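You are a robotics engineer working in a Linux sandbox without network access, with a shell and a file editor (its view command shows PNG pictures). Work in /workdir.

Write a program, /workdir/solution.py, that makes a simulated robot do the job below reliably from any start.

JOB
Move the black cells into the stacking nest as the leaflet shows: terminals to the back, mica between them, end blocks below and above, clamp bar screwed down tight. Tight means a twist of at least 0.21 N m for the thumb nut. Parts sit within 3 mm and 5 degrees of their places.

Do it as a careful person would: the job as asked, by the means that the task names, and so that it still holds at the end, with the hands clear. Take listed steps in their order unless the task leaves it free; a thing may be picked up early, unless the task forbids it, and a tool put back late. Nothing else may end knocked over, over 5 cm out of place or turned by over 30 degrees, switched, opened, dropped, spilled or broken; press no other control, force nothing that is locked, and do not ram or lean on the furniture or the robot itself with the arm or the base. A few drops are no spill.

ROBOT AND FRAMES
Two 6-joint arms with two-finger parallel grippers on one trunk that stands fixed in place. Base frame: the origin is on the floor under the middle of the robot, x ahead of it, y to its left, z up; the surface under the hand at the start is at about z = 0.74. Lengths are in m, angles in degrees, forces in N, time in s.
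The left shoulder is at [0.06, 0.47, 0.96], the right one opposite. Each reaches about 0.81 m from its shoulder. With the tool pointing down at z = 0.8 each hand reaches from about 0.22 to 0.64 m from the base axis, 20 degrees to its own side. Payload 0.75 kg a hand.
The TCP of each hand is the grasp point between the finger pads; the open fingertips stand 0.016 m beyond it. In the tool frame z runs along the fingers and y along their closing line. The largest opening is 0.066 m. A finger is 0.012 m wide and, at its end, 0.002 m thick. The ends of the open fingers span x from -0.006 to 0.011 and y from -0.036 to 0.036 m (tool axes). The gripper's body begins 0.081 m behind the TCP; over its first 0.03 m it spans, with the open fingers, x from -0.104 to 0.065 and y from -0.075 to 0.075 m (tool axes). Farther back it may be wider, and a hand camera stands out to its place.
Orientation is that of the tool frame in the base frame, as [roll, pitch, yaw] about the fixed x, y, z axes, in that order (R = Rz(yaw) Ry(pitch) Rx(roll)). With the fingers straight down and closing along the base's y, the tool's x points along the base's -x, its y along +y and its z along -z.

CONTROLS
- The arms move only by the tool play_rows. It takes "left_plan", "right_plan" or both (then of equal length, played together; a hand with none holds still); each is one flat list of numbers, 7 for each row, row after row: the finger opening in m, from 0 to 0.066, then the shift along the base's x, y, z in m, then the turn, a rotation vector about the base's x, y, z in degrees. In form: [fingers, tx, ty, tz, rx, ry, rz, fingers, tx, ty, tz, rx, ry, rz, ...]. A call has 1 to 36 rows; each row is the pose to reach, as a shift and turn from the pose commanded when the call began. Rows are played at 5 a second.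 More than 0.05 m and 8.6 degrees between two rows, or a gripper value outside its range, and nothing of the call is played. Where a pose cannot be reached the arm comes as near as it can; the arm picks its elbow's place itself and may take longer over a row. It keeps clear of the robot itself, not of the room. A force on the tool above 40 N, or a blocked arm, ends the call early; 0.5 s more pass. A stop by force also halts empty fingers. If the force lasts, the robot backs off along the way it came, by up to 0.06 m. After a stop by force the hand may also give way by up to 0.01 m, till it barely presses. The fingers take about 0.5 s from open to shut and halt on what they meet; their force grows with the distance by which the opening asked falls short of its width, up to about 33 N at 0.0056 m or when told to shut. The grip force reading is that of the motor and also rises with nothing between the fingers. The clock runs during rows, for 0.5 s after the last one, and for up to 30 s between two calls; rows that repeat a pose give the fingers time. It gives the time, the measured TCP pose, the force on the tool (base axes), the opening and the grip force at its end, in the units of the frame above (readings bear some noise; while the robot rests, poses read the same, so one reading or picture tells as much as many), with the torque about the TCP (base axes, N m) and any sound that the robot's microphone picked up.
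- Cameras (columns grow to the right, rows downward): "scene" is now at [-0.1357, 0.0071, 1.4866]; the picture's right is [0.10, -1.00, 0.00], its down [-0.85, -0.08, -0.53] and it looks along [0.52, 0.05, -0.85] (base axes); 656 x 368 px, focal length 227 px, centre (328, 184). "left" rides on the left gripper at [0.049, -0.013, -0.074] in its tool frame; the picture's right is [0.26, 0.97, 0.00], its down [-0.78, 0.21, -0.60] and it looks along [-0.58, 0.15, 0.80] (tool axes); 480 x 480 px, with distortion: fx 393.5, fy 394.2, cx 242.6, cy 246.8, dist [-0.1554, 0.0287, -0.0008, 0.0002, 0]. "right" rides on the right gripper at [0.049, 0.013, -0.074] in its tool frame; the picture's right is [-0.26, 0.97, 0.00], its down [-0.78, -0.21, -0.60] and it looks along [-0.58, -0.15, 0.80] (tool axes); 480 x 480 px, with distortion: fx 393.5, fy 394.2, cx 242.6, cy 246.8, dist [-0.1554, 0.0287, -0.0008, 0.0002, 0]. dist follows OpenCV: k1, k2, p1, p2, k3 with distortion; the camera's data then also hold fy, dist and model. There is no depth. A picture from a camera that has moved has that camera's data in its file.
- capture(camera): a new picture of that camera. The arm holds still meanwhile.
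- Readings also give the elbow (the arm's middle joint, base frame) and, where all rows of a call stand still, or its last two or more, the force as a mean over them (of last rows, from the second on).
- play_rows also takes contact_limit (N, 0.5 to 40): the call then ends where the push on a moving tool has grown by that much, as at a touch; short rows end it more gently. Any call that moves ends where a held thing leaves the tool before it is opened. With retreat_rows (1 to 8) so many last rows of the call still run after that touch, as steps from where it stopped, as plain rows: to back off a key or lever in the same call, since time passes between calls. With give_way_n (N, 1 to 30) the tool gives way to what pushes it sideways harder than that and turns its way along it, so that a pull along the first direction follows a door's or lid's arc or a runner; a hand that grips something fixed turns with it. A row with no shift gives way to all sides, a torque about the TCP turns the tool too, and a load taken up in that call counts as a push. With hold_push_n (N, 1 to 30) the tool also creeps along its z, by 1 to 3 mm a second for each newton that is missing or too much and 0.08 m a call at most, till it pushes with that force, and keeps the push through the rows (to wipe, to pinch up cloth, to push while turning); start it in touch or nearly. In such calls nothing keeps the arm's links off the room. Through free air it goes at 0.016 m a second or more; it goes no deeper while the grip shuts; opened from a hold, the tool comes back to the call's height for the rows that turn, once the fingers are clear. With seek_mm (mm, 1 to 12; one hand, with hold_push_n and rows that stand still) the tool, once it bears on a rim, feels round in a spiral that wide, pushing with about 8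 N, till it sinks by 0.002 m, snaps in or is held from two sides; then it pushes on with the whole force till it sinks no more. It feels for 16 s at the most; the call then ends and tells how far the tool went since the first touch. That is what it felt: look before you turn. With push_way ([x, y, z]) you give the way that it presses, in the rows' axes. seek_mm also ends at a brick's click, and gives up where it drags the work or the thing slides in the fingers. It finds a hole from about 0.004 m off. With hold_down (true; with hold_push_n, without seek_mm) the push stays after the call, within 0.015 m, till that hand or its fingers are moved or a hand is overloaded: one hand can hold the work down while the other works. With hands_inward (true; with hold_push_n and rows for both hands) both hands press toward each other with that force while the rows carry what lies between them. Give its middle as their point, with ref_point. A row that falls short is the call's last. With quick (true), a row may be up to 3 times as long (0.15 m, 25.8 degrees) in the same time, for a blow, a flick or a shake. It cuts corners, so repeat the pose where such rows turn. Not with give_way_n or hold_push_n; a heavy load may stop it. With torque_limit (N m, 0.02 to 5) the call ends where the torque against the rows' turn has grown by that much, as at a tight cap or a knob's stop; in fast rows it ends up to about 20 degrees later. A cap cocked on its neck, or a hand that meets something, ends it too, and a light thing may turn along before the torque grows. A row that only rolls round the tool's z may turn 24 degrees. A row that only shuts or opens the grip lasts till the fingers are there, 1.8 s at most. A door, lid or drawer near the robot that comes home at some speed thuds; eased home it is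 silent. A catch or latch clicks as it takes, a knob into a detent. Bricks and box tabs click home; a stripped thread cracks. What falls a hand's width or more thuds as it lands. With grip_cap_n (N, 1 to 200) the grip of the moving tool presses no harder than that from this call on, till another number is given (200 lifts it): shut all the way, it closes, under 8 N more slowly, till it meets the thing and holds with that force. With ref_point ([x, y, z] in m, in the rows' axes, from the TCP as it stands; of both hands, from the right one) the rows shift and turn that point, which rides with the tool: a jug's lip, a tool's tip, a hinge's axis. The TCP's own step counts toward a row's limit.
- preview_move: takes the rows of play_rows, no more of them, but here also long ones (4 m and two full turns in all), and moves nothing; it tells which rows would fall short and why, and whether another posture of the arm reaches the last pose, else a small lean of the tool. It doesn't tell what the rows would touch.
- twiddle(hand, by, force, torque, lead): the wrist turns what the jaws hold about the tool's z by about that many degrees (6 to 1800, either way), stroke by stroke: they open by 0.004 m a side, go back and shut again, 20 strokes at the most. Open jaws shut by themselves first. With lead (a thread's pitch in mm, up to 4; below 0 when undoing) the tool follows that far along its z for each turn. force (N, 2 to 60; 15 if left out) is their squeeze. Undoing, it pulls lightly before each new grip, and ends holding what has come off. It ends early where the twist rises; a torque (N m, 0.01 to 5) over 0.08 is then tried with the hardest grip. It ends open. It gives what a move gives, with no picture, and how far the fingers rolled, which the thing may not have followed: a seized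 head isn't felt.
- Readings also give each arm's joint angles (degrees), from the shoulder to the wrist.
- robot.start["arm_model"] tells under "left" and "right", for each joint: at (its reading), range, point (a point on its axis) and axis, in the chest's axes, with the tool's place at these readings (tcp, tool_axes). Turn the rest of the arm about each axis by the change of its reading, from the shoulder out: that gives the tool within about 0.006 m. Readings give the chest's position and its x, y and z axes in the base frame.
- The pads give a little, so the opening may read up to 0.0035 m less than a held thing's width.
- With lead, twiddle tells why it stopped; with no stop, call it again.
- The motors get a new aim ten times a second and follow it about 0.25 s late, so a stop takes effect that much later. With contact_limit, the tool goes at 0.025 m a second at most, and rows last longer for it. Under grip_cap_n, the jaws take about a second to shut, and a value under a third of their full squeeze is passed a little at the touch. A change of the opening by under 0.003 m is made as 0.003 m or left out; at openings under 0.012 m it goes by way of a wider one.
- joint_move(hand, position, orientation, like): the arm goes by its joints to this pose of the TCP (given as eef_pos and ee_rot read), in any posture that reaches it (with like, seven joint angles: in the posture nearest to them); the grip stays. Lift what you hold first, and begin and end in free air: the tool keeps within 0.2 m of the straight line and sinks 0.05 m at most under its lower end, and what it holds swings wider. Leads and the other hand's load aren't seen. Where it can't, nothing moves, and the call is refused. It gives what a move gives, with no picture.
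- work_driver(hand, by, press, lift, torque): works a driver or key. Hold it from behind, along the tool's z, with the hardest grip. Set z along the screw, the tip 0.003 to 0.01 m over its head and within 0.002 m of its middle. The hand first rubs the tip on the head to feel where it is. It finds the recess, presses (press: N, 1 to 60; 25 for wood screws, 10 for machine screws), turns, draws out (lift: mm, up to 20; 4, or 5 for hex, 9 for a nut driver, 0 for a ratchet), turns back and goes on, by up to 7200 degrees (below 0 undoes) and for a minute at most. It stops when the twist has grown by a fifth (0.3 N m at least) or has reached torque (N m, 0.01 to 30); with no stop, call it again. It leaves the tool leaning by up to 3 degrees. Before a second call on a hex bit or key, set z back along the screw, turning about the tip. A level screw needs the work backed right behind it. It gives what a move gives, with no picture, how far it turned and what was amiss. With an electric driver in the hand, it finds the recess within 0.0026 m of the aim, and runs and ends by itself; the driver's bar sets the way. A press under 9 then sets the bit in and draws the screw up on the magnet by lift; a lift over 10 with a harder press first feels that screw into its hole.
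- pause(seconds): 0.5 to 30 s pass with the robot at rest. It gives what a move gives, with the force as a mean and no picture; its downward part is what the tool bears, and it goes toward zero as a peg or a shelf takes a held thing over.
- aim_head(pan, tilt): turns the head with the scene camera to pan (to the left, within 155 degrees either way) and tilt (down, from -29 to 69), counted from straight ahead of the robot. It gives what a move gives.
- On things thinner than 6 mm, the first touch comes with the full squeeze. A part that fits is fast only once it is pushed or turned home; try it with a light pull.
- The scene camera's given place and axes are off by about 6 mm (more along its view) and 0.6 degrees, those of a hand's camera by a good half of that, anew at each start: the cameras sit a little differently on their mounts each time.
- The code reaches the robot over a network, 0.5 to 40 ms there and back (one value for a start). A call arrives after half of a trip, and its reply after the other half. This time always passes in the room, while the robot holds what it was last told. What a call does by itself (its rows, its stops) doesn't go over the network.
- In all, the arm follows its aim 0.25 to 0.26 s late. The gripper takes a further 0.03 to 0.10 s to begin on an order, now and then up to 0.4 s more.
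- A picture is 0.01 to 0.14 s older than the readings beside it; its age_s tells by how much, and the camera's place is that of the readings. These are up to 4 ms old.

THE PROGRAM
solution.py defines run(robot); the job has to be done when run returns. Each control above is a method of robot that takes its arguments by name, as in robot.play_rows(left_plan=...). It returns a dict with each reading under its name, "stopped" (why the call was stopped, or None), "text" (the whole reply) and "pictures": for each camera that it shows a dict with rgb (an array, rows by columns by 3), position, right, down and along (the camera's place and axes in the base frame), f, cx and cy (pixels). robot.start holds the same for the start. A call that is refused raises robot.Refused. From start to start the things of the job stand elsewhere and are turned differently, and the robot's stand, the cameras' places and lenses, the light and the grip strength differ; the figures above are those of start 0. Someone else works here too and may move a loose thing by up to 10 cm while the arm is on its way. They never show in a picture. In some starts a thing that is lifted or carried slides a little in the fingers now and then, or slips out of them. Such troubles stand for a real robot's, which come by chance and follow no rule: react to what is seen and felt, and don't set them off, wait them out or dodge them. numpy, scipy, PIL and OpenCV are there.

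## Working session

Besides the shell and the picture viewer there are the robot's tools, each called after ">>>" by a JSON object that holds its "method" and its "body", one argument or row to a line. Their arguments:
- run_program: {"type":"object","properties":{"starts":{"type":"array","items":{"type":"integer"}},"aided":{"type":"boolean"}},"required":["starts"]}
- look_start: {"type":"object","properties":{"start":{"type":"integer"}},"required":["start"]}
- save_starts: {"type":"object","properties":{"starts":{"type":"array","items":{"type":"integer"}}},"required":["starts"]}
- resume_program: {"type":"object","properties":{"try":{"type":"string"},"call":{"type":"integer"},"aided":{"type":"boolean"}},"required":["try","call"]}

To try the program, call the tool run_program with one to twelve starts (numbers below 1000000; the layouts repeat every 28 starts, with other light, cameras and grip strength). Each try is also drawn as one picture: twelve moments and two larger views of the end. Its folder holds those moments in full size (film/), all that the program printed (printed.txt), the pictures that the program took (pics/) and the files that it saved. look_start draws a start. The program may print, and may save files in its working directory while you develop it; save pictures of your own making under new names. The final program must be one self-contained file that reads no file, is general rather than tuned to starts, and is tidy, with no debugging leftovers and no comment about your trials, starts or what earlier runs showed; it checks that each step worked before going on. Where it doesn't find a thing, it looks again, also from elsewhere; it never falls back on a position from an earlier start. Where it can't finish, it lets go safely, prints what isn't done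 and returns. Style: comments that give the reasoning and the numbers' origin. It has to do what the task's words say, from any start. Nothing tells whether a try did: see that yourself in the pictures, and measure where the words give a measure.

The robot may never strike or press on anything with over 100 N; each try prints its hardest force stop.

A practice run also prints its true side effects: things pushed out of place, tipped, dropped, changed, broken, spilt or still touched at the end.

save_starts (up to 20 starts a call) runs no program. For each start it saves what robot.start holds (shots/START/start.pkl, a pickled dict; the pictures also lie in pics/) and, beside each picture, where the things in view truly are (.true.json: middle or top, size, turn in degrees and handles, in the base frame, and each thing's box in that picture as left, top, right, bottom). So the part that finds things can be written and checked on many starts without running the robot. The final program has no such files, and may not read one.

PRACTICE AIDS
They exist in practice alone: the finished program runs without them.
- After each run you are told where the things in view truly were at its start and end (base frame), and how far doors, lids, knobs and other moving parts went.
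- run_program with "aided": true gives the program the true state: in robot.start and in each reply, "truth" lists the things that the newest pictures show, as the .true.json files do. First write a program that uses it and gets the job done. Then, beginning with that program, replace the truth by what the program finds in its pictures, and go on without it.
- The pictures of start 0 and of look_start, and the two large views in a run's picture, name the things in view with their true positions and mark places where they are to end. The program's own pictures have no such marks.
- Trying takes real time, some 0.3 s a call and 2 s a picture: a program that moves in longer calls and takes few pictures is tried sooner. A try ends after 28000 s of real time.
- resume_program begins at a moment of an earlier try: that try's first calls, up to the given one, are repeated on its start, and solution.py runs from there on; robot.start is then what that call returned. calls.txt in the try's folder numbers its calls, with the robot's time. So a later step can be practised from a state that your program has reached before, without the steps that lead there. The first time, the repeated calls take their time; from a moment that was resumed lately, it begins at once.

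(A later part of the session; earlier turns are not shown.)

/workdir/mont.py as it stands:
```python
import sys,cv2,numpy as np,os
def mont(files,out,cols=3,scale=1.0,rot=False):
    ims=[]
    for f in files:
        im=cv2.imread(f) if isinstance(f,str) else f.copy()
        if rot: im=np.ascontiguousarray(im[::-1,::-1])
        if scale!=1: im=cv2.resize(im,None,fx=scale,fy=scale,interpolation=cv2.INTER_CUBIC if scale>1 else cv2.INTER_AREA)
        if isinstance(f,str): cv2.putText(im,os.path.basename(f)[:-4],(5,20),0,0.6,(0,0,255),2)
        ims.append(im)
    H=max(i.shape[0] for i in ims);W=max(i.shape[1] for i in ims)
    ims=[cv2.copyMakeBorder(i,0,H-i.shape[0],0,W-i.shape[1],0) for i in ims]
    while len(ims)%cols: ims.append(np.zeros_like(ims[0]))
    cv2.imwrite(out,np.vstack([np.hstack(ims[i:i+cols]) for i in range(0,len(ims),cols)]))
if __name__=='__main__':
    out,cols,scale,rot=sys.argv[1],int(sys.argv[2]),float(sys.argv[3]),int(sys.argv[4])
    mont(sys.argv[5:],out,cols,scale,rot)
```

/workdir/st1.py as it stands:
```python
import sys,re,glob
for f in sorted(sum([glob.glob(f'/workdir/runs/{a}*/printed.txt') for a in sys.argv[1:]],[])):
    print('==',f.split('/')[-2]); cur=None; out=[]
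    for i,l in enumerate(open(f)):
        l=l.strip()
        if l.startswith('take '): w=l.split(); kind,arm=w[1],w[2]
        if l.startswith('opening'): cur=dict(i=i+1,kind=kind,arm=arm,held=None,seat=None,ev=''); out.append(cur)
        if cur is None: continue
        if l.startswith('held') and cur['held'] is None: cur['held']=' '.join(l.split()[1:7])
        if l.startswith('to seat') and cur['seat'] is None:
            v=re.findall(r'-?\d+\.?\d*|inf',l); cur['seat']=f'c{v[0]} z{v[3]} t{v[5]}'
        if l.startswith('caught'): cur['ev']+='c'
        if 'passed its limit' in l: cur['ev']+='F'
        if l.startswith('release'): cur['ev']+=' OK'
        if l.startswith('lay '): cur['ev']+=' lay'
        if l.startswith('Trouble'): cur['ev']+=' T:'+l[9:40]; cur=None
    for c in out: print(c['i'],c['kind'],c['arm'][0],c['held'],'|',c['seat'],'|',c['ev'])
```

```bash
cd /workdir && cat src/h_handle.py src/i_screw.py src/j_job.py
```

```text
# ---------------------------------------------------------------------------
# Handling: taking a part, setting it into its seat, laying it down.
# ---------------------------------------------------------------------------
def off(arm, goal):
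    """How far the tool is from a pose, in mm and degrees."""
    return abs(between(arm.tool, goal) / spread(1, 1))


def check(stopped, doing):
    if stopped:
        raise Trouble(f"stopped while {doing}: {stopped}")


def come_over(bench, arm, goal, opening=None):
    """Bring the tool to a pose in free air, to about a millimetre sideways."""
    if (off(arm, goal) > (15, 15, 25, 10, 10, 10)).any():
        bench.travel(arm, goal, opening)
    else:
        check(arm.settle(goal, spread([0.7, 0.7, 3.5], [0.8, 0.8, 0.5]), opening=opening), "taking aim")


def take(bench, plan, parts):
    """Take the handiest of these parts and lift it. Returns the arm."""
    _, part, arm, grip = plan.choose(parts, bench.arms)
    if part is None:
        raise Trouble(f"no {plan.kind} is within reach")
    bench.use(arm)
    opening, height = jaws_for(part.kind), HOVER
    tool = reach_for(bench, arm, part, part.T, grip[None])[1][0]
    for n in range(7):
        come_over(bench, arm, raised(tool, height), opening)
        bench.look(arm, part, unsure=n == 0)
        moved = [other for other in bench.loose() if other is part and part.share < 0.45 or other.seen > 60 and other.share < 0.15]
        if moved:
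            raise Trouble(f"a {moved[0].kind} isn't where it was")
        cost, (tool,) = reach_for(bench, arm, part, part.T, grip[None])
        if n == 0 or not np.isfinite(cost[0]):
            _, _, _, grip = plan.choose([part], [arm], near=arm.tool)
            if grip is None:
                raise Trouble(f"the {part.kind} can't be taken as it lies")
            tool = reach_for(bench, arm, part, part.T, grip[None])[1][0]
        say('take', part.kind, arm.name, describe(part.T, tool), 'off', off(arm, tool))  # DEV
        if n and (off(arm, tool) < (2.5, 2.5, 40, 2, 2, 2)).all():
            break
        height = 20 * MM
    # Where the finger ends have to go down to what the part lies on, they are to touch it.
    touch = tool[2, 3] - (part.T @ grip)[2, 3] > 0.5 * MM
    goal = raised(tool, -1.5 * MM * touch)
    for _ in range(3):
        check(arm.move(goal, pace=0.5, free=not touch), f"reaching for the {part.kind}")
        if (off(arm, tool) < (2.5, 2.5, 1.2 if touch else 2.0, 2, 2, 2)).all():
            break
    say('at grip', u(between(tool, arm.tool)), 'touch', touch, force(arm))  # DEV
    if off(arm, tool)[2] > 5:
        raise Trouble(f"the fingers didn't get down beside the {part.kind}")
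    arm.fingers(0.0, 4)
    say('opening', arm.opening, arm.reply[arm.name + '_grip_force'])  # DEV
    if not -4 * MM < arm.opening - part.size[0] < 13 * MM:
        raise Trouble(f"the fingers didn't get the {part.kind}")
    if part.kind == "nut":              # it is round: its x is taken to run along the closing line
        part.T = part.T @ turn("z", heading(arm.tool @ turn("z", 90)) - heading(part.T))
    arm.held, part.taken_at = part, arm.tool
    part.T, part.sd = inv(arm.tool) @ part.T, spread(3, 4)
    check(bench.rise(arm, 35 * MM), f"lifting the {part.kind}")
    look_at_held(bench, arm, unsure=True)
    return arm


def holds(arm):
    return arm.held is not None and arm.opening > arm.held.size[0] - 5 * MM


def look_at_held(bench, arm, unsure=False):
    """Measure the part in the hand: it may have slid."""
    part = arm.held
    part.sd = np.maximum(part.sd, spread(2, [1, 3, 1]))
    bench.look(arm, part, unsure)
    say('held', describe(np.eye(4), inv(part.T)), 'at', rel(bench, arm.tool @ part.T), arm.opening)  # DEV
    if not holds(arm):
        raise Trouble(f"the {part.kind} has slipped out")


def let_go(bench, arm, T, sd, clear):
    """Open the fingers, see that the part lies about at T, and rise to the height clear."""
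    part = arm.held
    arm.fingers(min(0.066, arm.opening + 10 * MM), 3)
    arm.held, part.T, part.sd = None, T, sd
    check(bench.rise(arm, 12 * MM), "leaving a part")
    bench.look(arm, part)
    say('rests', rel(bench, part.T), round(part.share, 2))  # DEV
    check(bench.rise(arm, max(clear - arm.tool[2, 3], 15 * MM)), "leaving a part")


def lower(arm, goal):
    """Lower the tool to a pose, slowly, in steps after each of which the way is corrected, or till something bears it."""
    for _ in range(6):
        left = arm.tool[2, 3] - goal[2, 3]
        if left < 2.5 * MM:
            break
        stopped = arm.move(raised(goal, left - 45 * MM if left > 60 * MM else 0), pace=0.4, free=False)
        say('  lower', u(between(goal, arm.tool)), force(arm))  # DEV
        if stopped or arm.borne > 13:   # the joints' friction reads up to 5 N here, rubbing on the guides as much again
            break


def lay_down(bench, plan, arm):
    """Lay the held part where it is best taken anew, else where it came from."""
    part = arm.held
    cost, (tool,) = plan.to_spot(arm, part, inv(part.T)[None])
    T = (tool if np.isfinite(cost[0]) else part.taken_at) @ part.T
    say('lay', part.kind, rel(bench, T), cost)  # DEV
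    for n in range(4):
        come_over(bench, arm, raised(T @ inv(part.T), 12 * MM if n else HOVER))
        look_at_held(bench, arm)
        if (off(arm, T @ inv(part.T)) < (2, 2, 40, 2, 2, 1.5)).all():
            break
    lower(arm, T @ inv(part.T))
    say('laid', rel(bench, arm.tool @ part.T), force(arm))  # DEV
    let_go(bench, arm, bench.resting(part, arm.tool @ part.T), ROUGHLY, 0)


def set_in(bench, plan, arm):
    """Lower the held part to its seat and let go. Where the grip won't do for that, the part stays in the hand."""
    part, slab = arm.held, plan.kind in STACK
    rim = bench.T[2, 3] + (GUIDE_TOP if slab else STUD_TOP)
    corners = np.array(list(itertools.product((-0.5, 0.5), (-0.5, 0.5), (-0.5,)))) * part.size
    # The guides' flare takes up 3 mm; the holes of bar and nuts have less than 1 mm to spare.
    within = (1.2, 1.2, 0.7) if slab else (0.6, 0.6, 0.35 if plan.kind == "bar" else 180)
    planned, catches = None, 0
    for n in range(12):
        if planned is None or (abs(between(planned, inv(part.T)) / spread(2.5, 2)) > 1).any():
            planned = inv(part.T)
            cost, (release,) = plan.to_seat(arm, planned[None])
            say('to seat', cost, rel(bench, release))  # DEV
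            if not np.isfinite(cost[0]) or cost[0] > LIFT + 1 and cost[0] > plan.to_spot(arm, part, planned[None])[0][0] + 1:
                return
            entry = raised(release, rim - apply(release, corners)[:, 2].min())
        come_over(bench, arm, raised(entry, (6 if n else 14) * MM) @ inv(part.T))
        look_at_held(bench, arm)
        error = abs(between(arm.tool @ part.T, entry) / spread(1, 1))
        if n == 0 or (error[[0, 1, 5]] > np.multiply(within, 1 + 0.15 * n)).any() or error[3:5].max() > 2:
            continue
        # First just past the rim: a part that catches there only turns in the fingers, and a corner stays up.
        grip = inv(part.T)
        inside = raised(release, max(rim - (14 if slab else 7) * MM - apply(release, corners)[:, 2].max(), 0))
        lower(arm, inside @ grip)
        look_at_held(bench, arm)
        T = arm.tool @ part.T
        depths = [rim - apply(at, corners)[:, 2].max() for at in (T, inside)]
        say('entered', np.array(depths) * 1000, u(between(inside, T)))  # DEV
        if depths[0] > 0.35 * depths[1] and abs(T[:2, 3] - inside[:2, 3]).max() < 5 * MM:
            lower(arm, release @ grip)
            if arm.tool[2, 3] < (release @ grip)[2, 3] + (15 if slab else 8) * MM:
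                break
        say('caught')  # DEV
        check(arm.move(raised(arm.tool, rim + 8 * MM - apply(arm.tool @ part.T, corners)[:, 2].min()), pace=0.5, free=False),
              "backing out")
        catches += 1
        if catches == 4:                # a new grip is likelier to help than a fifth try
            return
    else:
        return
    say('release', rel(bench, arm.tool @ part.T), force(arm), 'room', bench.room(arm, arm.q, bench.obstacles(), arm.opening) * 1000, arm.q)  # DEV
    yaw = min(TURNS[plan.kind], key=lambda yaw: abs(wrap(heading(plan.seat) + yaw - heading(release))))
    let_go(bench, arm, plan.seat @ turn("z", yaw), spread([1, 1, 3], [2, 2, 1]), bench.T[2, 3] + 0.2)


# ---------------------------------------------------------------------------
# Screwing a nut down: stroke by stroke, the hand turning about the stud.
# ---------------------------------------------------------------------------
NUT_SET, NUT_HOME = 174.5 * MM, 166 * MM                # height of a nut's middle on the stud's end, and on the bar
PITCH = 1.25 * MM                       # M8
TIGHT = 0.21                            # N m
STROKE_STEP = 6                         # degrees between the poses of a stroke
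NUT_JAWS = 44 * MM


def stroke_for(bench, nut):
    """The arm and its grips along the longest clockwise stroke, of half a turn at most, that it can make with ease."""
    best = (-np.inf, None, None)
    for arm, lean in itertools.product(bench.arms, range(-45, 46, 3)):
        grips = make_grips("nut", [0], [lean], [0], skews=range(540, 0, -STROKE_STEP))[0]
        tools = pose(nut.T[:3, 3]) @ grips
        cost = np.maximum(*(strain(bench, arm, raised(tools, h), bench.obstacles(nut), NUT_JAWS) for h in (0, 15 * MM)))
        for count in range(7, 32, 4):
            worst = np.lib.stride_tricks.sliding_window_view(cost, count).max(1)
            merit, first = np.log(count) - worst.min() - 0.01 * abs(lean), worst.argmin()
            if merit > best[0]:
                best = (merit, arm, grips[first:first + count])
    if best[1] is None:
        raise Trouble("a nut on its stud is out of reach")
    return best[1:]


def screw_down(bench, nut):
    """Turn a nut that sits on its stud down on the bar, and tighten it."""
    arm, grips = stroke_for(bench, nut)
    stroke = STROKE_STEP * (len(grips) - 1)

    def tools(some, height=0.0):
        return raised(pose(nut.T[:3, 3]) @ grips[some], height)

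    def look():
        nut.sd = spread([1, 1, 2], 1)
        bench.look(arm, nut)
        say('nut', rel(bench, nut.T), nut.share)  # DEV
        if nut.share < 0.45:
            nut.placed = False
            raise Trouble("a nut isn't on its stud")

    bench.use(arm)
    for height in (25 * MM, 15 * MM):
        come_over(bench, arm, tools(0, height), NUT_JAWS)
        look()
    seated = False
    for n in range(int(1.5 * (NUT_SET - NUT_HOME) / PITCH * 360 / stroke) + 4):
        check(arm.settle(tools(0), spread([1.2, 1.2, 2.2], 2), pace=0.5), "reaching for a nut")
        arm.fingers(0.0, 3)
        # The hand bears down by a millimetre, so that the thread takes.
        path = arm.angles(tools(slice(1, None), min(arm.tool[2, 3] - tools(0)[2, 3], 2 * MM) - MM))
        if seated:
            # The pads slip round the nut at about 0.45 N m, so turning on can't strip the thread.
            twists = []
            for q in path[:5]:
                check(arm.follow(q[None], pace=0.3, free=False), "tightening a nut")
                twists.append(arm.reply[arm.name + "_torque"][2])
            say('twists', twists)  # DEV
            nut.tight = sorted(twists)[-2] > TIGHT + 0.08       # the reading is good to about 0.08 N m
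            stopped = None
        else:
            stopped = arm.follow(path, free=False, torque_limit=0.35)
            say('stroke', n, force(arm), u(between(tools(-1), arm.tool)))  # DEV
        arm.fingers(NUT_JAWS, 2)
        if nut.tight:
            break
        reached = np.linalg.norm(arm.angles(tools(slice(None))) - arm.q, axis=1).argmin()
        nut.T = raised(nut.T, -PITCH * STROKE_STEP * reached / 360)
        check(arm.follow(arm.angles(tools(slice(reached, None, -1), MM))), "going back round a nut")
        if stopped or n % 4 == 0:
            look()
        seated = stopped and nut.T[2, 3] < BENCH_Z + (NUT_HOME + NUT_SET) / 2     # higher up it would be cocked
    check(bench.rise(arm, 20 * MM), "leaving a nut")
    look()
    if not nut.tight:
        raise Trouble("a nut doesn't get tight")


# ---------------------------------------------------------------------------
# The job, in the leaflet's order.
# ---------------------------------------------------------------------------
def seats(bench):
    """Each part's kind and the pose in which it is let go."""
    kinds = STACK + ["bar"]
    tops = NEST_FLOOR + np.cumsum([SIZE[kind][2] for kind in kinds])
    return ([(kind, bench.T @ shift(z=top - SIZE[kind][2] / 2)) for kind, top in zip(kinds, tops)]
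            + [("nut", bench.T @ shift(0, y, NUT_SET)) for y in (STUD_Y, -STUD_Y)])


def next_seat(bench, kind):
    return [seat for other, seat in seats(bench) if other == kind][sum(p.placed and p.kind == kind for p in bench.parts)]


def sits(part, kind, seat):
    """Whether the part is in this seat. Guides and studs hold it much closer than a picture tells."""
    steps = [between(seat @ turn("z", yaw), part.T) / spread([4, 4, 4.5], [6, 6, 10]) for yaw in TURNS[kind]]
    return part.kind == kind and abs(np.array(steps)).max(1).min() < 1


def in_the_nest(bench, part):
    return (abs(apply(inv(bench.T), part.T[:3, 3])[:2]) < (55 * MM, 115 * MM)).all()


def bring(bench, parts, to_seat=True):
    """Bring one of these like parts to its seat, laying it down on the way where that is needed; or only lay it down."""
    kind = parts[0].kind
    seat = next_seat(bench, kind)
    for _ in range(4):
        plan = Plan(bench, kind, seat)
        arm = take(bench, plan, parts)
        part = arm.held
        if to_seat:
            set_in(bench, plan, arm)
        if not arm.held:
            if (part.share < 0.45 or not sits(part, kind, seat)) and not look_closely(bench, part):
                raise Trouble(f"the {kind} doesn't show in its seat")
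            part.placed = sits(part, kind, seat)
        else:
            lay_down(bench, plan, arm)
        if part.placed or not to_seat:
            return
        parts = [part]
    raise Trouble(f"the {kind} didn't get to its seat")


def next_step(bench):
    """Do what comes next, by what is known of the bench. Returns False when nothing is left to do."""
    places = seats(bench)
    placed = [part for part in bench.parts if part.placed]
    slack = [part for part in placed if part.kind == "nut" and not part.tight]
    if slack:
        screw_down(bench, slack[0])
        return True
    if len(placed) == len(places):
        return False
    kind, seat = places[len(placed)]
    for part in bench.loose():
        if in_the_nest(bench, part):    # it has slipped, or was let go and hangs
            part.placed = look_closely(bench, part) and sits(part, kind, seat)
            if not part.placed:
                bring(bench, [part], part.kind == kind)
            return True
    # A nut behind the nest is only within reach over the empty nest, so it is brought to the front first.
    behind = [nut for nut in bench.loose("nut") if apply(inv(bench.T), nut.T[:3, 3])[0] > 0]
    if behind and not placed:
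        bring(bench, behind, to_seat=False)
    else:
        bring(bench, bench.loose(kind))
    return True


def get_clear(bench):
    """After a trouble: rise, and lay down what is still held."""
    for arm in bench.arms:
        if arm.parked:
            continue
        part = arm.held
        if not holds(arm):
            if part:
                arm.held, part.T = None, bench.resting(part, part.taken_at @ part.T)
            arm.fingers(max(arm.opening + 10 * MM, 40 * MM), 3)
        if bench.rise(arm, 40 * MM):    # the shoulder alone lifts the hand off whatever it rests on
            arm.follow([arm.q - (0, 3, 0, 0, 0, 0)], pace=0.5, free=False)
        if arm.held:
            look_at_held(bench, arm, unsure=True)
            lay_down(bench, Plan(bench, part.kind, next_seat(bench, part.kind)), arm)


def run(robot):
    robot = Counting(robot)  # DEV
    bench, troubles, shaken = Bench(robot), 0, False
    if RESUME: bench = restore(robot, RESUME)  # DEV
    while troubles < 25:
        try:
            if bench.T is None:
                find_bench(bench)
            elif shaken:
                get_clear(bench)
            find_parts(bench, anew=shaken)
            shaken = False
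            checkpoint(bench, str(sum(part.placed for part in bench.parts)))  # DEV
            if STOP(bench): break  # DEV
            if not next_step(bench):
                break
        except (Trouble, robot.Refused) as trouble:
            print("Trouble:", trouble)
            troubles, shaken = troubles + 1, True
    dump()  # DEV
    try:
        if shaken and bench.T is not None:
            get_clear(bench)
        for arm in bench.arms:
            bench.park(arm)
    except (Trouble, robot.Refused) as trouble:
        print("Trouble:", trouble)
    left = [kind for kind, count in WANTED.items() if sum(part.kind == kind and part.placed for part in bench.parts) < count]
    if left or sum(part.tight for part in bench.parts) < 2:
        print("Not done: the nuts aren't both tight." + "".join(f" A {kind} isn't in place." for kind in left))
    else:
        print("Done: the stack is built and clamped.")
```

```bash
cd /workdir && cat src/g_find.py src/c_shapes.py debug.py
```

```text
# ---------------------------------------------------------------------------
# Finding the fixture and the parts.
# ---------------------------------------------------------------------------
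WANTED = {"cell": 6, "mica": 5, "block": 2, "bar": 1, "nut": 2}
MADE_OF = {"cell": ("black", "red"), "mica": ("tan",), "block": ("metal", "grey", "white"), "bar": ("orange",),
           "nut": ("black",)}
MAP_STEP = 3 * MM
MAP = np.stack(np.meshgrid(np.arange(-0.25, 0.36, MAP_STEP), np.arange(-0.6, 0.6, MAP_STEP), indexing="ij"), -1)
HEAD_DOUBT = np.diag(spread(6, 0.6) ** 2)               # how far off the head camera's given pose is


def find_fixture(picture):
    """The bench frame, from the head camera's picture; None if the fixture doesn't show."""
    best = (-np.inf, None)
    for x, y in itertools.product(np.arange(0.36, 0.62, 0.05), np.arange(-0.25, 0.26, 0.05)):
        fixture = Thing(BENCH + FIXTURE, shift(x, y, BENCH_Z), spread([50, 50, 0.1], [0.01, 0.01, 10]))
        view = View(picture, [fixture], picture.T, np.eye(4), HEAD_DOUBT / 100)
        best = max(best, (view.search(40, range(-9, 10, 3), fixture, width=6), view), key=lambda pair: pair[0])
    view = best[1].fit().fit()
    return view.things[0].T if view.things[0].share > 0.35 else None


def from_above(bench, view, height):
    """Maps of the bench at a height: the stuff that is seen, the stuff that is foreseen, and what is in sight."""
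    picture = view.picture
    X = apply(inv(view.tool @ view.mount) @ bench.T, np.dstack([MAP, np.full(MAP.shape[:2], height)]))
    uv = picture.pixel(X)
    in_sight = picture.inside(uv) & (X[..., 2] > 0)
    seen, foreseen = np.zeros((2,) + in_sight.shape, int)
    seen[in_sight] = picture.stuffs()[tuple(np.round(uv[in_sight]).astype(int).T[::-1])]
    depth, foreseen[in_sight], _ = view.cast(uv[in_sight])
    in_sight[in_sight] = depth > X[in_sight, 2] - 25 * MM
    return seen, foreseen, in_sight


def find_backdrop(bench, view):
    """Boxes for what stands behind the fixture, such as the leaflet: it begins where the green bench ends for long."""
    seen, _, in_sight = from_above(bench, view, 0.0)
    covered = cv2.blur(np.where(in_sight, seen != STUFF["green"], 0.5).astype(np.float32), (9, 1))
    boxes, depth = Boxes(), round(0.09 / MAP_STEP)      # deeper than any part that lies there
    first = np.searchsorted(MAP[:, 0, 0], 0.14)
    for j in range(0, MAP.shape[1], 10):
        feet = [i for i in range(first, len(MAP) - depth) if covered[i, j] > 0.8 and covered[i:i + depth, j].mean() > 0.9]
        if feet:                        # the leaflet leans back by some 30 degrees; 20 are reckoned with
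            boxes += Boxes.of(((0, 60), (-20, 20), (0, 320))).at(shift(*MAP[feet[0], j]) @ turn("y", 20))
    return boxes


def likely_places(kind, maps):
    """Where the maps show a patch of the kind's size and colour that nothing known accounts for: x, y and heading."""
    def mean(image, patch):
        return cv2.filter2D(image.astype(np.float32), -1, patch / patch.sum(), borderType=cv2.BORDER_CONSTANT)

    seen, foreseen, in_sight = maps
    own = [STUFF[name] for name in MADE_OF[kind]]
    evidence = np.where(np.isin(seen, own), 1.0 - np.isin(foreseen, own), -1.0) * in_sight
    count = int(np.hypot(*SIZE[kind][:2]) / 2 / MAP_STEP) + 7
    offsets = np.stack(np.meshgrid(*[np.arange(-count, count + 1) * MAP_STEP] * 2, indexing="ij"), -1)
    yaws, scores = range(0, 180, 180 if kind == "nut" else 5), []
    for yaw in yaws:
        local = abs(offsets @ turn("z", yaw)[:2, :2])
        beyond = np.hypot(*local.T) - SIZE[kind][0] / 2 if kind == "nut" else (local - SIZE[kind][:2] / 2).max(-1)
        inside, ring = beyond < -MM, (beyond > 9 * MM) & (beyond < 18 * MM)
        label = 1.0
        if kind == "cell":              # two black ends with the bright label between them
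            inside &= local[..., 1] > 42 * MM
            label = mean(seen == STUFF["metal"], (local < (12 * MM, 28 * MM)).all(-1))
        scores.append(mean(evidence, inside) - 1.5 * mean(evidence > 0, ring) + label - 1)
    score, yaw = np.max(scores, 0), np.array(yaws)[np.argmax(scores, 0)]
    for _ in range(WANTED[kind] + 4):
        best = np.unravel_index(score.argmax(), score.shape)
        if score[best] < (-0.15 if kind == "cell" else 0.2):   # cells lie close together, which lowers their scores
            return
        say('  candidate', kind, MAP[best] * 1000, yaw[best], round(float(score[best]), 2))  # DEV
        yield (*MAP[best], yaw[best])
        local = abs((MAP - MAP[best]) @ turn("z", yaw[best])[:2, :2])
        score[(local < 0.8 * SIZE[kind][:2]).all(-1)] = -1


def missing(bench):
    return [kind for kind, count in WANTED.items() if sum(part.kind == kind for part in bench.parts) < count]


def terminals_first(view, T):
    """A cell's pose, turned round if its red terminal shows at the other side."""
    ways = [T, T @ turn("z", 180)]
    tab = np.array([(x, y, 7) for x in (19, 22, 25) for y in (34, 42, 50)]) * MM
    uv = np.array([view.picture.pixel(apply(inv(view.tool @ view.mount) @ way, tab)) for way in ways])
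    redness = pick(view.picture.colour, uv)[..., 1].mean(1)
    return ways[int(redness[1] > redness[0] + 0.15)]


def discover(bench, view, level):
    """Add the missing parts that the view shows lying about that high over the bench."""
    for kind in missing(bench):
        eye, top = (view.tool @ view.mount)[:3, 3], level + SIZE[kind][2]
        for x, y, yaw in likely_places(kind, from_above(bench, view, top)):
            if x < -0.22:               # the bench's dark front edge
                continue
            part, T = Part(kind, None, ROUGHLY), bench.T @ shift(x, y, top) @ turn("z", yaw)
            sight = T[:3, 3] - eye
            for _ in range(2):          # along the line of sight to the height at which it rests
                part.T = bench.resting(part, T)
                T[:3, 3] += sight * np.clip(part.T[2, 3] + part.size[2] / 2 - T[2, 3], -0.012, 0.012) / sight[2]
            if abs(part.T[2, 3] + part.size[2] / 2 - T[2, 3]) > 12 * MM:
                continue
            view.things.insert(0, Thing(SOLIDS[kind], part.T))
            bench.match(view, 0, [(T, ROUGHLY) for T in bench.ways_to_lie(part, part.T)], 20)
            thing = view.things[0]
            say('    fit', thing.matched, thing.seen, rel(bench, thing.T))  # DEV
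            if thing.share > 0.45 and gaps(thing.T, part.boxes, bench.obstacles())[0] > -6 * MM:
                part.T = thing.T = thing.expected = terminals_first(view, thing.T) if kind == "cell" else thing.T
                bench.parts.append(part)
                if kind not in missing(bench):
                    break
            else:
                view.things.pop(0)


def head_view(bench, picture):
    """Forget the loose parts, and find anew those that the head camera's picture shows on the bench."""
    view = View(picture, [], picture.T, np.eye(4), HEAD_DOUBT)
    for n in range(2):                  # parts hide edges of the fixture, so the first fit, without them, is a little off
        bench.parts = [part for part in bench.parts if part.placed]
        view.things = [Thing(SOLIDS[part.kind], part.T) for part in bench.parts] + [Thing(BENCH + FIXTURE, bench.T)]
        if n == 0:
            view.search(16)
            view.fit()
        bench.backdrop = find_backdrop(bench, view)
        discover(bench, view, 8 * MM)
        if n == 0:
            view.fit()
    return view


def find_bench(bench):
    """Find the fixture with the head camera, and measure each hand's camera and each arm's errors against it."""
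    for arm in bench.arms:
        bench.park(arm)
    for pan, tilt in ((0, 50), (15, 62), (-15, 40)):
        bench.robot.aim_head(pan=pan, tilt=tilt)
        picture = Picture(bench.robot.capture(camera="scene")["pictures"]["scene"])
        T = find_fixture(picture)
        if T is not None:
            break
    else:
        raise Trouble("the stacking nest isn't to be seen")
    bench.T = T
    view = head_view(bench, picture)
    bench.T = upright(picture.T @ inv(view.tool) @ T)
    bench.T[2, 3] = BENCH_Z
    for part in bench.parts:
        part.T = bench.T @ inv(T) @ part.T
    debug_view(bench, None, view, None)  # DEV
    for arm in bench.arms[::-1]:
        bench.go_and_see(arm, apply(bench.T, (-0.05, 0.18 * arm.side, 0)), calibrate=True)


def look_closely(bench, part):
    """Look at a part with the nearer hand's camera, else with the other's. Returns whether it is there."""
    point = part.T[:3, 3]
    arms = sorted(bench.arms, key=lambda arm: np.linalg.norm(point - arm.shoulder))
    return any(bench.go_and_see(arm, point, part) and part.share > 0.45 for arm in arms)


def confirm(bench):
    """Look closely at each part that has only been seen from afar, and forget those that aren't there."""
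    for part in sorted(bench.loose(), key=lambda part: -part.T[1, 3]):
        if np.array_equal(part.sd, ROUGHLY) and not look_closely(bench, part):
            say('not confirmed', part.kind, rel(bench, part.T))  # DEV
            bench.parts.remove(part)


def find_parts(bench, anew):
    """Find the parts that are missing, or all loose ones anew: what the head camera doesn't show, with the hands' cameras."""
    # A part that has slipped may also lie in the nest or across the guides.
    levels = [8 * MM, max([part.T[2, 3] + part.size[2] / 2 - BENCH_Z for part in bench.parts if part.placed] + [NEST_FLOOR]),
              GUIDE_TOP]
    if anew:
        for arm in bench.arms:
            bench.park(arm)
        view = head_view(bench, Picture(bench.robot.capture(camera="scene")["pictures"]["scene"]))
        for level in levels[1:]:
            discover(bench, view, level)
        debug_view(bench, None, view, None)  # DEV
    confirm(bench)
    left, right = bench.arms
    for arm, x, y in ((left, 110, 0), (left, 100, 300), (left, -120, 300), (left, -120, 50),
                      (right, 110, -50), (right, 100, -300), (right, -120, -300), (right, -120, 0)):
        view = missing(bench) and bench.go_and_see(arm, apply(bench.T, (x * MM, y * MM, 0)))
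        for level in levels if view else ():
            discover(bench, view, level)
        confirm(bench)
    if missing(bench):
        raise Trouble("not found: " + ", ".join(missing(bench)))


# ---------------------------------------------------------------------------
# Shapes, in mm, as measured in close pictures. The bench frame has its origin
# on the bench under the nest's middle, x to the back and y to the left. A part
# has its origin in its middle, x across it (a cell's terminals at +x), y along.
# ---------------------------------------------------------------------------
BENCH_Z = 0.74
NEST_FLOOR = 22 * MM
GUIDE_Y, GUIDE_TOP = 63.4 * MM, 151 * MM    # where the corner guides begin, and their height
STUD_Y, STUD_TOP = 97 * MM, 171 * MM
RAILS = (-160, -260, -335, -435)
POCKETS = [(x, y) for y in (207, 380) for x in (-97, -7, 83)]
SIZE = {kind: np.array(size) * MM for kind, size in {
    "block": (52, 148, 12), "cell": (52, 148, 14), "mica": (52, 148, 3), "bar": (24, 220, 12),
    "nut": (30, 30, 18)}.items()}
STACK = ["block"] + ["cell", "mica"] * 5 + ["cell", "block"]


def fixture_solids():
    """Nest, feed plate with its pockets, and rails."""
    solids = [box((-69, 69), (-121, 123), (0, 8.6), "grey"), box((-152, 129), (123, 462), (0, 8.6), "grey"),
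              box((-55, 55), (-117, 117), (8.6, 22.2), "metal")]
    for sx, sy in itertools.product((-1, 1), repeat=2):
        # A corner guide: two liners that leave 54 x 150 mm and flare at the top, a post and its gusset.
        side = [(x, y, z) for y in (63.4, 79.5) for x, z in ((27, 22), (32.2, 22), (32.2, 150.7), (30, 150.7), (27, 144))]
        end = [(x, y, z) for x in (16.4, 26.5) for y, z in ((74.7, 22), (79.8, 22), (79.8, 150.7), (77.6, 150.7), (74.7, 144))]
        post = list(itertools.product((32.2, 38.3), (63.5, 79.2), (22, 147.2)))
        gusset = [(x, y, z) for y in (69, 74) for x, z in ((38.3, 22), (53.8, 22), (38.3, 85))]
        solids += [Solid(np.array(points) * (sx, sy, 1) * MM, stuff)
                   for points, stuff in ((side, "black"), (end, "black"), (post, "orange"), (gusset, "orange"))]
    for y in (-96.9, 96.9):
        solids += [cylinder(0, y, 8.5, (22, 144.3), "metal"), cylinder(0, y, 3.7, (144.3, 171), "metal")]
    for (x, y), s in itertools.product(POCKETS, (-1, 1)):
        solids += [box((x - 21.8, x + 21.2), (y + s * 52.8, y + s * 79.5), (8.6, 16), "orange"),
                   box((x - 21.8, x + 21.2), (y + s * 75.9, y + s * 79.5), (16, 20), "orange")]
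    return solids + [box((-169.5, 144.5), (y - 4.5, y + 4.5), (0, 10), "metal") for y in RAILS]


FIXTURE = fixture_solids()
BENCH = [box((-220, 280), (-520, 520), (-30, 0), "green", False)]
SOLIDS = {
    "cell": [box((-26, 26), (-74, 74), (-7, 7), "black"), box((-18.4, 8.3), (-35.3, 35.3), (6, 7.1), "white"),
             box((17, 27), (30, 54), (-7, 7.1), "red"), box((17, 27), (-54, -30), (-7, 7.1), "white"),
             box((-26.2, -25), (-72, 72), (-5.5, 5.5), "grey")],
    "mica": [box((-26, 26), (-74, 74), (-1.5, 1.5), "tan")],
    "block": [box((-26, 26), (-74, 74), (-6, 6), "metal")],
    "bar": [box((-12, 12), (-110, 110), (-6, 6), "orange")]
           + [cylinder(0, y, 4.6, (5, 6.05), "black", sides=12) for y in (-96.9, 96.9)],
    "nut": [cylinder(0, 0, 15, (-4.5, 9), "black"), cylinder(0, 0, 8.5, (-9, -4.5), "black")],
}


def finger_solids(opening):
    """The fingers in the tool's frame. They taper to their ends; farther up they only hide the view."""
    end = [(x, y, 15.7) for x in (-1, 9) for y in (0, 1.5)]
    middle = [(-14.9, 3.6, -25), (-14.9, 19, -25), (17, 5, -25), (17, 19.6, -25)]
    root = [(x, y, -42) for x in (-21.5, 21.5) for y in (5, 26)] + [(x, y, -72) for x in (-19, 19) for y in (7, 26)]
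    return [Solid((np.array(points) * MM + (0, opening / 2, 0)) * (1, s, 1), "finger", outline)
            for s in (-1, 1) for points, outline in ((end + middle, True), (middle + root, False))]


# ---- development aids (not part of the final program) ----
import pickle, time, os
np.set_printoptions(linewidth=200, suppress=True, precision=1)
LOG, SHOTS, RESUME, VERBOSE = [], [], None, False
def STOP(B): return max(a.reply['t'] for a in B.arms) > 2300
KIND = {'black cell': 'cell', 'mica strip': 'mica', 'end block': 'block', 'clamp bar': 'bar', 'thumb nut': 'nut'}
def truthpose(t):
    T = pose(t['centre']) @ turn('z', t['yaw'] + 90)
    if t['name'] == 'black cell': T = T @ shift(x=-0.002)
    if t['name'] == 'mica strip': T[2, 3] += 0.0005
    return T
def overlay(v, sc=1.0, gamma=0.7):
    im = (255 * (np.clip(v.picture.rgb[:, :, ::-1], 0, 255) / 255) ** gamma).astype(np.uint8)
    im = cv2.resize(im, None, fx=sc, fy=sc, interpolation=cv2.INTER_CUBIC)
    m = v.outlines(step=5.0)
    if len(m['uv']):
        tg, sure = v.find_edges(m, 3); ok = (np.linalg.norm(tg - m['uv'], axis=1) < 1.5) & (sure > 0.15)
        for p, o in zip((m['uv'] + .5) * sc - .5, ok): cv2.circle(im, (int(p[0] * 16), int(p[1] * 16)), 14, (255, 0, 0) if o else (255, 0, 255), -1, cv2.LINE_AA, 4)
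    return np.ascontiguousarray(im[::-1, ::-1]) if v.picture.size[0] == v.picture.size[1] else im
def u(step): return step / spread(1, 1)
def rel(B, T): return u(between(np.eye(4), inv(B.T) @ T))[:3].tolist().__class__(np.r_[(inv(B.T) @ T)[:3, 3] * 1000, Rotation.from_matrix((inv(B.T) @ T)[:3, :3]).as_euler('xyz', degrees=True)].round(1).tolist())
def describe(T, tool):
    G = inv(T) @ tool; a = Rotation.from_matrix(G[:3, :3] @ np.array([[0, 1, 0], [1, 0, 0], [0, 0, -1.]])).as_euler('xyz', degrees=True); tip = apply(G, TIP) * 1000
    return f'lean{-a[0]:.1f} tilt{a[1]:.1f} yaw{a[2]:.1f} x{tip[0]:.1f} al{tip[1]:.1f} d{tip[2]:.1f}'
def force(arm): return f"F{arm.reply[arm.name + '_contact_force']} T{arm.reply[arm.name + '_torque']} {arm.reply['stopped'] or ''}"
def say(*a): print('   ', *a, flush=True)
def debug_view(bench, arm, view, f):
    n = len(SHOTS); SHOTS.append(dict(arm=arm and arm.name, tool=view.tool, expected=view.expected, mount=view.mount, doubt=view.doubt, calls=getattr(bench.robot, 'calls', 0),
                                      things=[(t.T, t.expected, t.sd, t.rides, t.seen, t.matched) for t in view.things]))
    fx = view.things[-1]
    print(f"  look{n} c{getattr(bench.robot, 'calls', 0)} {arm.name if arm else 'scene'} fix {fx.matched}/{fx.seen} d={u(between(view.expected, view.tool))}", *([f"| {f.matched}/{f.seen} d={u(between(f.expected, f.T))}"] if f else []))
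    if os.getcwd() == '/workdir': return
    im = overlay(view); cv2.putText(im, str(n), (5, 25), 0, 0.8, (0, 0, 255), 2)
    cv2.imwrite(f'v{n:03d}.jpg', im, [cv2.IMWRITE_JPEG_QUALITY, 85])
def dump():
    pickle.dump((LOG, SHOTS, BEFORE), open('log.pkl', 'wb'))
class Counting:
    def __init__(s, robot): s.robot, s.calls, s.start, s.Refused = robot, 0, robot.start, robot.Refused; s.truth = []
    def __getattr__(s, name):
        if name.startswith('__'): raise AttributeError(name)
        def call(**kw):
            s.calls += 1; r = getattr(s.robot, name)(**kw); s.last = r
            if name == 'capture' and 'truth' in r:
                TT = r['truth']; TT = TT['things'] if isinstance(TT, dict) else TT
                s.truth = [t for t in s.truth if t['centre'] not in [o['centre'] for o in TT]] + TT
            if 'sound' in r or 'heard' in r: print('  SOUND', r.get('sound'), r.get('heard'))
            return r
        return call
def state(B):
    strip = lambda o: {k: v for k, v in vars(o).items() if k not in ('robot', 'reply', 'held')}
    return pickle.dumps(dict(T=B.T, back=(B.backdrop.T, B.backdrop.half), calls=B.robot.calls, arms=[strip(a) for a in B.arms], held=[B.parts.index(a.held) if a.held else None for a in B.arms], parts=[vars(p) for p in B.parts]))
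BEFORE = []
def debug_before(B, arm, focus, unsure, calibrate): BEFORE.append((len(SHOTS), state(B), B.arms.index(arm), focus and B.parts.index(focus), unsure, calibrate))
def checkpoint(B, tag):
    c = B.robot.calls
    open(f'ck{c}.pkl', 'wb').write(state(B)); dump()
    print(f'CHECKPOINT {tag} call {c} t={B.arms[0].reply.get("t")},{B.arms[1].reply.get("t")} cpu={time.process_time():.0f}', flush=True)
def restore(robot, path):
    d = pickle.loads(open(path, 'rb').read() if isinstance(path, str) else path); B = Bench.__new__(Bench); B.robot = robot; B.T = d['T']; B.backdrop = Boxes(*d['back']); robot.calls = d['calls']; robot.last = robot.start
    B.parts, B.arms = [], []
    for v in d['parts']: p = Part.__new__(Part); vars(p).update(v); B.parts.append(p)
    for v, h in zip(d['arms'], d['held']):
        a = Arm.__new__(Arm); vars(a).update(v); a.robot = robot; a.held = None if h is None else B.parts[h]; B.arms.append(a)
        if a.name + '_eef_pos' in robot.start: a.note(robot.start)
    return B
def setup(robot):
    B = Bench(robot); TT = robot.start['truth']; TT = TT['things'] if isinstance(TT, dict) else TT
    c = np.array([t['centre'] for t in TT if t['name'] == 'black cell']).mean(0)
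    B.T = shift(round(c[0] + 0.007, 2), round(c[1] - 0.2935, 2), 0.74)
    B.parts = [Part(KIND[t['name']], truthpose(t), ROUGHLY) for t in TT]
    for p, t in zip(B.parts, TT):
        if t['tilt'] > 1: p.T = B.resting(p, p.T)
    return B
```

```bash
cd /workdir && grep -v "^ *look\|^ *view" runs/022_start29/printed.txt | cut -c1-200 | head -90
```

```text
      candidate cell [-100.  213.] 0 0.68
        fit 75 81 [-101.8, 209.0, 23.2, -0.1, 0.3, 0.0]
      candidate cell [-100.  384.] 0 0.66
        fit 75 81 [-101.3, 381.1, 23.2, -0.1, 0.4, -0.3]
      candidate cell [-13. 384.] 0 0.55
        fit 60 77 [-12.6, 381.5, 23.5, 0.0, 0.2, -0.3]
      candidate cell [ 89. 210.] 0 0.44
        fit 46 63 [79.8, 208.1, 22.9, -0.0, 0.1, 0.4]
      candidate cell [ -4. 213.] 0 0.28
        fit 57 63 [-11.6, 208.8, 22.9, 0.1, -0.1, -178.8]
      candidate cell [ 92. 384.] 175 0.16
        fit 43 49 [79.3, 380.5, 22.8, 0.2, 0.0, 177.7]
      candidate mica [-151. -390.] 5 0.87
        fit 45 46 [-150.8, -389.7, 11.6, 0.0, 0.2, 3.8]
      candidate mica [ -70. -387.] 175 0.85
        fit 41 41 [-68.2, -386.8, 11.7, -0.3, -0.3, 172.7]
      candidate mica [  26. -216.] 5 0.84
        fit 41 41 [26.3, -216.1, 11.6, 0.1, 0.0, 3.7]
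      candidate mica [ -58. -216.] 175 0.83
        fit 47 47 [-55.0, -215.9, 11.7, 0.3, -0.2, 177.0]
      candidate mica [  59. -387.] 175 0.76
        fit 39 39 [59.6, -387.7, 11.7, -0.2, -0.2, 172.9]
      candidate block [278. 573.] 90 0.84
      candidate block [-160. -213.] 175 0.83
        fit 24 25 [-160.8, -213.7, 16.2, -1.9, 16.0, 175.7]
      candidate block [-178.  570.] 90 0.83
        fit 0 0 [-172.8, 576.2, 6.0, -0.0, 0.0, 90.0]
      candidate block [ 101. -216.] 0 0.78
        fit 25 34 [101.3, -215.0, 16.1, 0.1, -0.0, -0.1]
      candidate bar [-121.    0.] 0 0.92
        fit 48 66 [-110.8, 1.3, 6.2, 0.1, 0.0, -0.7]
      candidate nut [-184.  156.] 0 1.0
        fit 14 14 [-179.6, 159.3, 9.0, -0.0, -0.0, -0.0]
      candidate nut [-175.  -39.] 0 0.83
        fit 20 20 [-169.2, -38.3, 9.0, -0.0, 0.0, 0.0]
      candidate cell [-103.  213.] 0 0.68
        fit 75 81 [-102.5, 209.0, 23.3, -0.1, 0.3, -0.1]
      candidate cell [-100.  384.] 0 0.64
        fit 75 81 [-101.5, 381.1, 23.2, -0.1, 0.4, -0.3]
      candidate cell [-13. 384.] 0 0.52
        fit 60 77 [-12.9, 381.4, 23.5, 0.0, 0.2, -0.2]
      candidate cell [ 89. 210.] 0 0.44
        fit 46 58 [79.4, 208.1, 22.9, -0.0, 0.1, 0.4]
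      candidate cell [ -4. 213.] 0 0.24
        fit 57 63 [-11.9, 208.7, 22.9, 0.1, -0.1, -178.8]
      candidate cell [ 89. 384.] 175 0.17
        fit 45 50 [77.4, 380.4, 22.8, 0.1, 0.1, 177.5]
      candidate mica [-154. -390.] 5 0.87
        fit 45 46 [-151.5, -389.6, 11.7, 0.0, 0.2, 3.7]
      candidate mica [  26. -216.] 5 0.84
        fit 41 41 [25.9, -216.2, 11.6, 0.1, 0.0, 3.7]
      candidate mica [ -70. -384.] 170 0.83
        fit 38 39 [-68.6, -385.2, 11.7, 0.2, -0.2, 170.6]
      candidate mica [ -58. -216.] 175 0.82
        fit 47 47 [-55.4, -215.8, 11.7, 0.3, -0.2, 176.9]
      candidate mica [  59. -387.] 175 0.81
        fit 39 39 [59.2, -387.6, 11.7, -0.2, -0.3, 172.9]
      candidate block [278. 573.] 90 0.84
      candidate block [-160. -213.] 175 0.83
        fit 24 25 [-161.1, -213.6, 16.2, -1.9, 16.0, 175.7]
      candidate block [-178.  570.] 90 0.83
        fit 0 0 [-172.8, 576.2, 6.0, -0.0, 0.0, 90.0]
      candidate block [ 101. -216.] 0 0.78
        fit 24 34 [100.9, -215.0, 16.1, 0.1, -0.0, -0.2]
      candidate bar [-124.    0.] 0 0.93
        fit 48 66 [-111.4, 1.3, 6.3, 0.1, -0.0, -0.6]
      candidate nut [-184.  156.] 0 1.0
        fit 14 14 [-179.8, 159.3, 9.0, -0.0, -0.0, 0.0]
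      candidate nut [-178.  -36.] 0 0.8
        fit 20 20 [-170.4, -36.9, 9.1, 0.0, 0.0, -0.0]
CHECKPOINT 0 call 18 t=42.8,52.4 cpu=15
    take block right lean35.0 tilt0.0 yaw166.5 x0.0 al45.0 d-1.2 off [ 1.5  5.1 26.8  4.7  2.5  0. ]
    take block right lean35.0 tilt0.0 yaw166.5 x0.0 al45.0 d-1.3 off [ 2.   1.4 19.5  0.   0.1  0.2]
    at grip [-0.9 -0.3  0.5  0.   0.1  0.3] touch True F[1.5, -0.4, 3.3] T[-0.02, 0.19, 0.12] 
    opening 0.052 33.2
    held lean35.0 tilt0.2 yaw176.8 x0.1 al43.1 d-2.8 at [99.3, -212.0, 44.7, 0.0, 0.0, -9.8] 0.052
    to seat [inf] [0.0, 0.0, 28.0, 0.0, 0.0, 0.0]
    lay block [-107.5, -0.1, 17.4, 0.0, 0.0, -0.0] [11.1]
    held lean34.9 tilt0.2 yaw176.9 x0.1 al42.9 d-2.8 at [-109.2, -1.4, 44.3, -0.6, 0.6, 0.3] 0.0519
      lower [-2.  -1.6 -0.5 -0.1  0.2 -0.1] F[-1.8, -2.0, 3.4] T[-0.16, 0.02, 0.03] 
    laid [-109.6, -1.7, 16.9, -0.1, 0.2, -0.1] F[-1.8, -2.0, 3.4] T[-0.16, 0.02, 0.03] 
    rests [-108.8, -1.1, 16.9, -0.3, -0.1, -0.2] 0.95
    take block right lean30.0 tilt0.0 yaw166.5 x0.0 al45.0 d-4.0 off [ 1.1  0.6 28.7  4.9  0.9  6.9]
    take block right lean30.0 tilt0.0 yaw166.5 x0.0 al45.0 d-4.0 off [ 0.   0.6 19.9  0.4  0.3  0.1]
    at grip [-1.2 -0.5 -0.6 -0.   0.2  0.3] touch False F[0.6, 1.0, 1.5] T[-0.1, 0.09, 0.07] 
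    opening 0.0528 32.1
    held lean14.8 tilt-3.6 yaw178.3 x-0.8 al39.7 d-5.5 at [-117.3, 2.4, 38.3, 14.7, -3.7, -12.8] 0.052
    to seat [inf] [0.0, 0.0, 28.0, 0.0, 0.0, 0.0]
    lay block [-107.5, -0.1, 17.4, -0.0, 0.0, -0.0] [12.1]
    held lean11.3 tilt-3.6 yaw178.1 x-0.4 al41.1 d-6.0 at [-108.0, -4.5, 43.2, 2.8, -0.0, -0.5] 0.0519
```

```bash
cd /workdir && cat dev.py pl4.py && python3 st1.py 022_start45 2>&1 | cut -c1-260 | head -30
```

```text
import pickle,json,sys,time,glob
for _f in sorted(glob.glob('/workdir/src/[a-z]_*.py'))+['/workdir/debug.py']: exec(compile(open(_f).read(),_f,'exec'))
from mont import mont
def toolpose(r,h): return pose(r[h+'_eef_pos'],Rotation.from_euler('xyz',r[h+'_ee_rot'],degrees=True).as_matrix())
class Fake:
    Refused=KeyError
    def joint_move(s,**k): raise KeyError
    def __init__(s,n): s.start=pickle.load(open(f'/workdir/shots/{n}/start.pkl','rb'))
def truths(n):
    TT={}
    for c in('scene','left','right'):
        for t in json.load(open(f'/workdir/shots/{n}/pics/000_{c}.true.json'))['things']: TT[tuple(t['centre'])]=t
    return list(TT.values())
def truebench(n):
    B=Bench(Fake(n)); TT=truths(n)
    c=np.array([t['centre'] for t in TT if t['name']=='black cell']).mean(0)
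    B.T=shift(round(c[0]+0.007,2),round(c[1]-0.2935,2),0.74)
    B.parts=[Part(KIND[t['name']],truthpose(t),spread([2,2,1],[1,1,2])) for t in TT]
    for p,t in zip(B.parts,TT):
        if t['tilt']>1: p.T=B.resting(p,p.T)
    return B
def loadpic(f):
    d=json.load(open(f[:-4]+'.json')); d['rgb']=cv2.imread(f)[:,:,::-1]; return d
class Replay:
    calls=0; start={}
    def __init__(s,f): s.f=f
    def capture(s,camera): return {'pictures':{camera:loadpic(s.f)}}
def relook(run,n):
    run=glob.glob(f'/workdir/runs/{run}*')[0]; before=pickle.load(open(run+'/log.pkl','rb'))[2]
    k=[b[0] for b in before].index(n); _,st,a,f,unsure,cal=before[k]
    pics=[p for p in sorted(glob.glob(run+'/pics/*.png'),key=lambda p:int(os.path.basename(p).split('_')[0])) if 'scene' not in p and '/000_' not in p]
    B=restore(Replay(pics[k]),st); return B,B.look(B.arms[a],None if f is None else B.parts[f],unsure,cal)
from dev import *
def short(T,tool):
    w=describe(T,tool).split(); v=[float(x.lstrip('leantiyawxd')) for x in w]
    return f'L{v[0]:.0f}a{v[4]:.0f}'+(f't{v[1]:.0f}' if abs(v[1])>1 else '')+(f'k{wrap(v[2],180):.0f}' if abs(wrap(v[2],180))>1 else '')
def sim(B,parts,to_seat=True):
    kind=parts[0].kind; seat=next_seat(B,kind); line=kind[0].upper() if kind!='bar' else 'BAR'; n=0
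    for k in range(4):
        P=Plan(B,kind,seat); cost,part,arm,tool=P.choose(parts,B.arms)
        if part is None: line+=' NO WAY'; part=parts[0]; break
        n+=1; tool=reach_for(B,arm,part,part.T,tool[None])[1][0]; G=(inv(part.T)@tool)[None]; parts=[part]
        room=B.room(arm,arm.angles(tool),B.obstacles(part),jaws_for(kind))[0]*1000
        line+=(f'[{cost:.1f}]' if k==0 else '')+f' {arm.name[0]}{short(part.T,tool)}'+(f' room{room:.0f}' if room<7 else '')+(f' b{arm.angles(tool)[0,2]:.0f}' if arm.angles(tool)[0,2]<24 else '')
        arm.held=part
        c,rl=P.to_seat(arm,G); c2,tl=P.to_spot(arm,part,G) if c[0]>LIFT+1 or not to_seat else ([np.inf],None)
        arm.held=None
        if to_seat and np.isfinite(c[0]) and c[0]<=c2[0]+1:
            d=(rl[0][2,3]-seat[2,3])*1000; t=np.degrees(np.arcsin(rl[0][2,0]))
            line+=(f' c{c[0]:.1f}' if c[0]>0.3 else '')+(f' drop{d:.0f}' if d>4 else '')+(f' tilt{t:.0f}' if abs(t)>1 else ''); break
        if not np.isfinite(c2[0]): line+=' NO SPOT'; break
        part.T=B.resting(part,tl[0]@inv(G[0])); line+=' >'+','.join(map(str,(apply(inv(B.T),part.T[:3,3])*1000).round().astype(int)))
        if not to_seat: return line,n
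    part.T,part.placed=seat,True
    return line,n
for n in map(int,sys.argv[1:]):
    B=truebench(n); t0=time.time(); out=[]
    for nut in [nut for nut in B.loose("nut") if apply(inv(B.T), nut.T[:3, 3])[0] > 0]: out.append(sim(B,[nut],False))
    for kind,_ in seats(B) if not os.environ.get("NUT") else []:
        if B.loose(kind): out.append(sim(B,B.loose(kind)))
    print('==',n,B.T[:2,3].round(2).tolist(),'legs',sum(o[1] for o in out),'t',round(time.time()-t0),' | '.join(o[0] for o in out),flush=True)
== 022_start45
93 nut r lean45.8 tilt-0.1 yaw-0.3 x0.0 al-0.4 d3.9 | None |  lay
115 block r lean31.8 tilt-0.1 yaw-1.0 x-0.1 al-46.3 d-2.2 | c3.7 z34.4 t12.0 |  OK
147 cell l lean30.8 tilt1.6 yaw0.2 x1.2 al-42.7 d-6.0 | cinf z41.0 t0.0 |  lay
165 cell l lean31.6 tilt0.9 yaw1.0 x1.4 al-41.3 d-4.7 | cinf z41.0 t0.0 |  lay
181 cell l lean31.8 tilt0.5 yaw1.0 x1.4 al-41.7 d-2.2 | cinf z41.0 t0.0 |  lay
197 cell l lean31.3 tilt0.6 yaw0.6 x1.4 al-40.8 d-4.6 | cinf z41.0 t0.0 |  lay T:the cell didn't get to its seat
287 cell l lean31.8 tilt0.9 yaw0.3 x1.3 al-40.4 d-3.9 | cinf z41.0 t0.0 |  lay
303 cell l lean30.4 tilt-0.1 yaw0.3 x1.5 al-39.3 d-6.2 | cinf z41.0 t0.0 |  lay
321 cell l lean32.0 tilt1.5 yaw0.8 x1.2 al-42.3 d-4.6 | cinf z41.0 t0.0 |  lay
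337 cell l lean31.5 tilt0.7 yaw0.4 x1.3 al-42.3 d-4.3 | c3.8 z47.4 t-12.0 | cFF T:the left arm was stopped on its
629 cell l lean30.4 tilt0.2 yaw0.5 x1.4 al-43.6 d-6.3 | cinf z41.0 t0.0 |  lay
645 cell l lean30.7 tilt0.7 yaw1.1 x1.4 al-44.2 d-5.9 | cinf z41.0 t0.0 |  lay
663 cell l lean30.4 tilt0.7 yaw-0.0 x1.4 al-42.3 d-5.2 | cinf z41.0 t0.0 |  lay
681 cell l lean30.3 tilt0.6 yaw0.3 x1.4 al-43.0 d-6.2 | cinf z41.0 t0.0 |  lay T:the cell didn't get to its seat
801 cell l lean30.6 tilt0.2 yaw0.7 x1.4 al-43.2 d-4.7 | c3.7 z47.4 t-12.0 | c layFF T:the left arm was stopped on its
920 cell l lean30.9 tilt0.3 yaw0.6 x1.4 al-44.4 d-4.5 | cinf z41.0 t0.0 |  lay T:a cell isn't where it was
1021 cell l lean30.9 tilt1.2 yaw0.0 x1.3 al-40.3 d-4.7 | cinf z41.0 t0.0 |  lay
1047 cell l lean31.0 tilt1.7 yaw1.1 x1.2 al-40.7 d-3.6 | cinf z41.0 t0.0 |  lay
1065 cell l lean35.6 tilt0.8 yaw0.5 x1.2 al-48.5 d-3.2 | c3.7 z47.4 t-12.0 | c lay
1101 cell l lean34.0 tilt1.3 yaw1.2 x1.4 al-47.4 d-3.7 | c3.7 z47.4 t-12.0 | cc lay T:the cell didn't get to its seat
```

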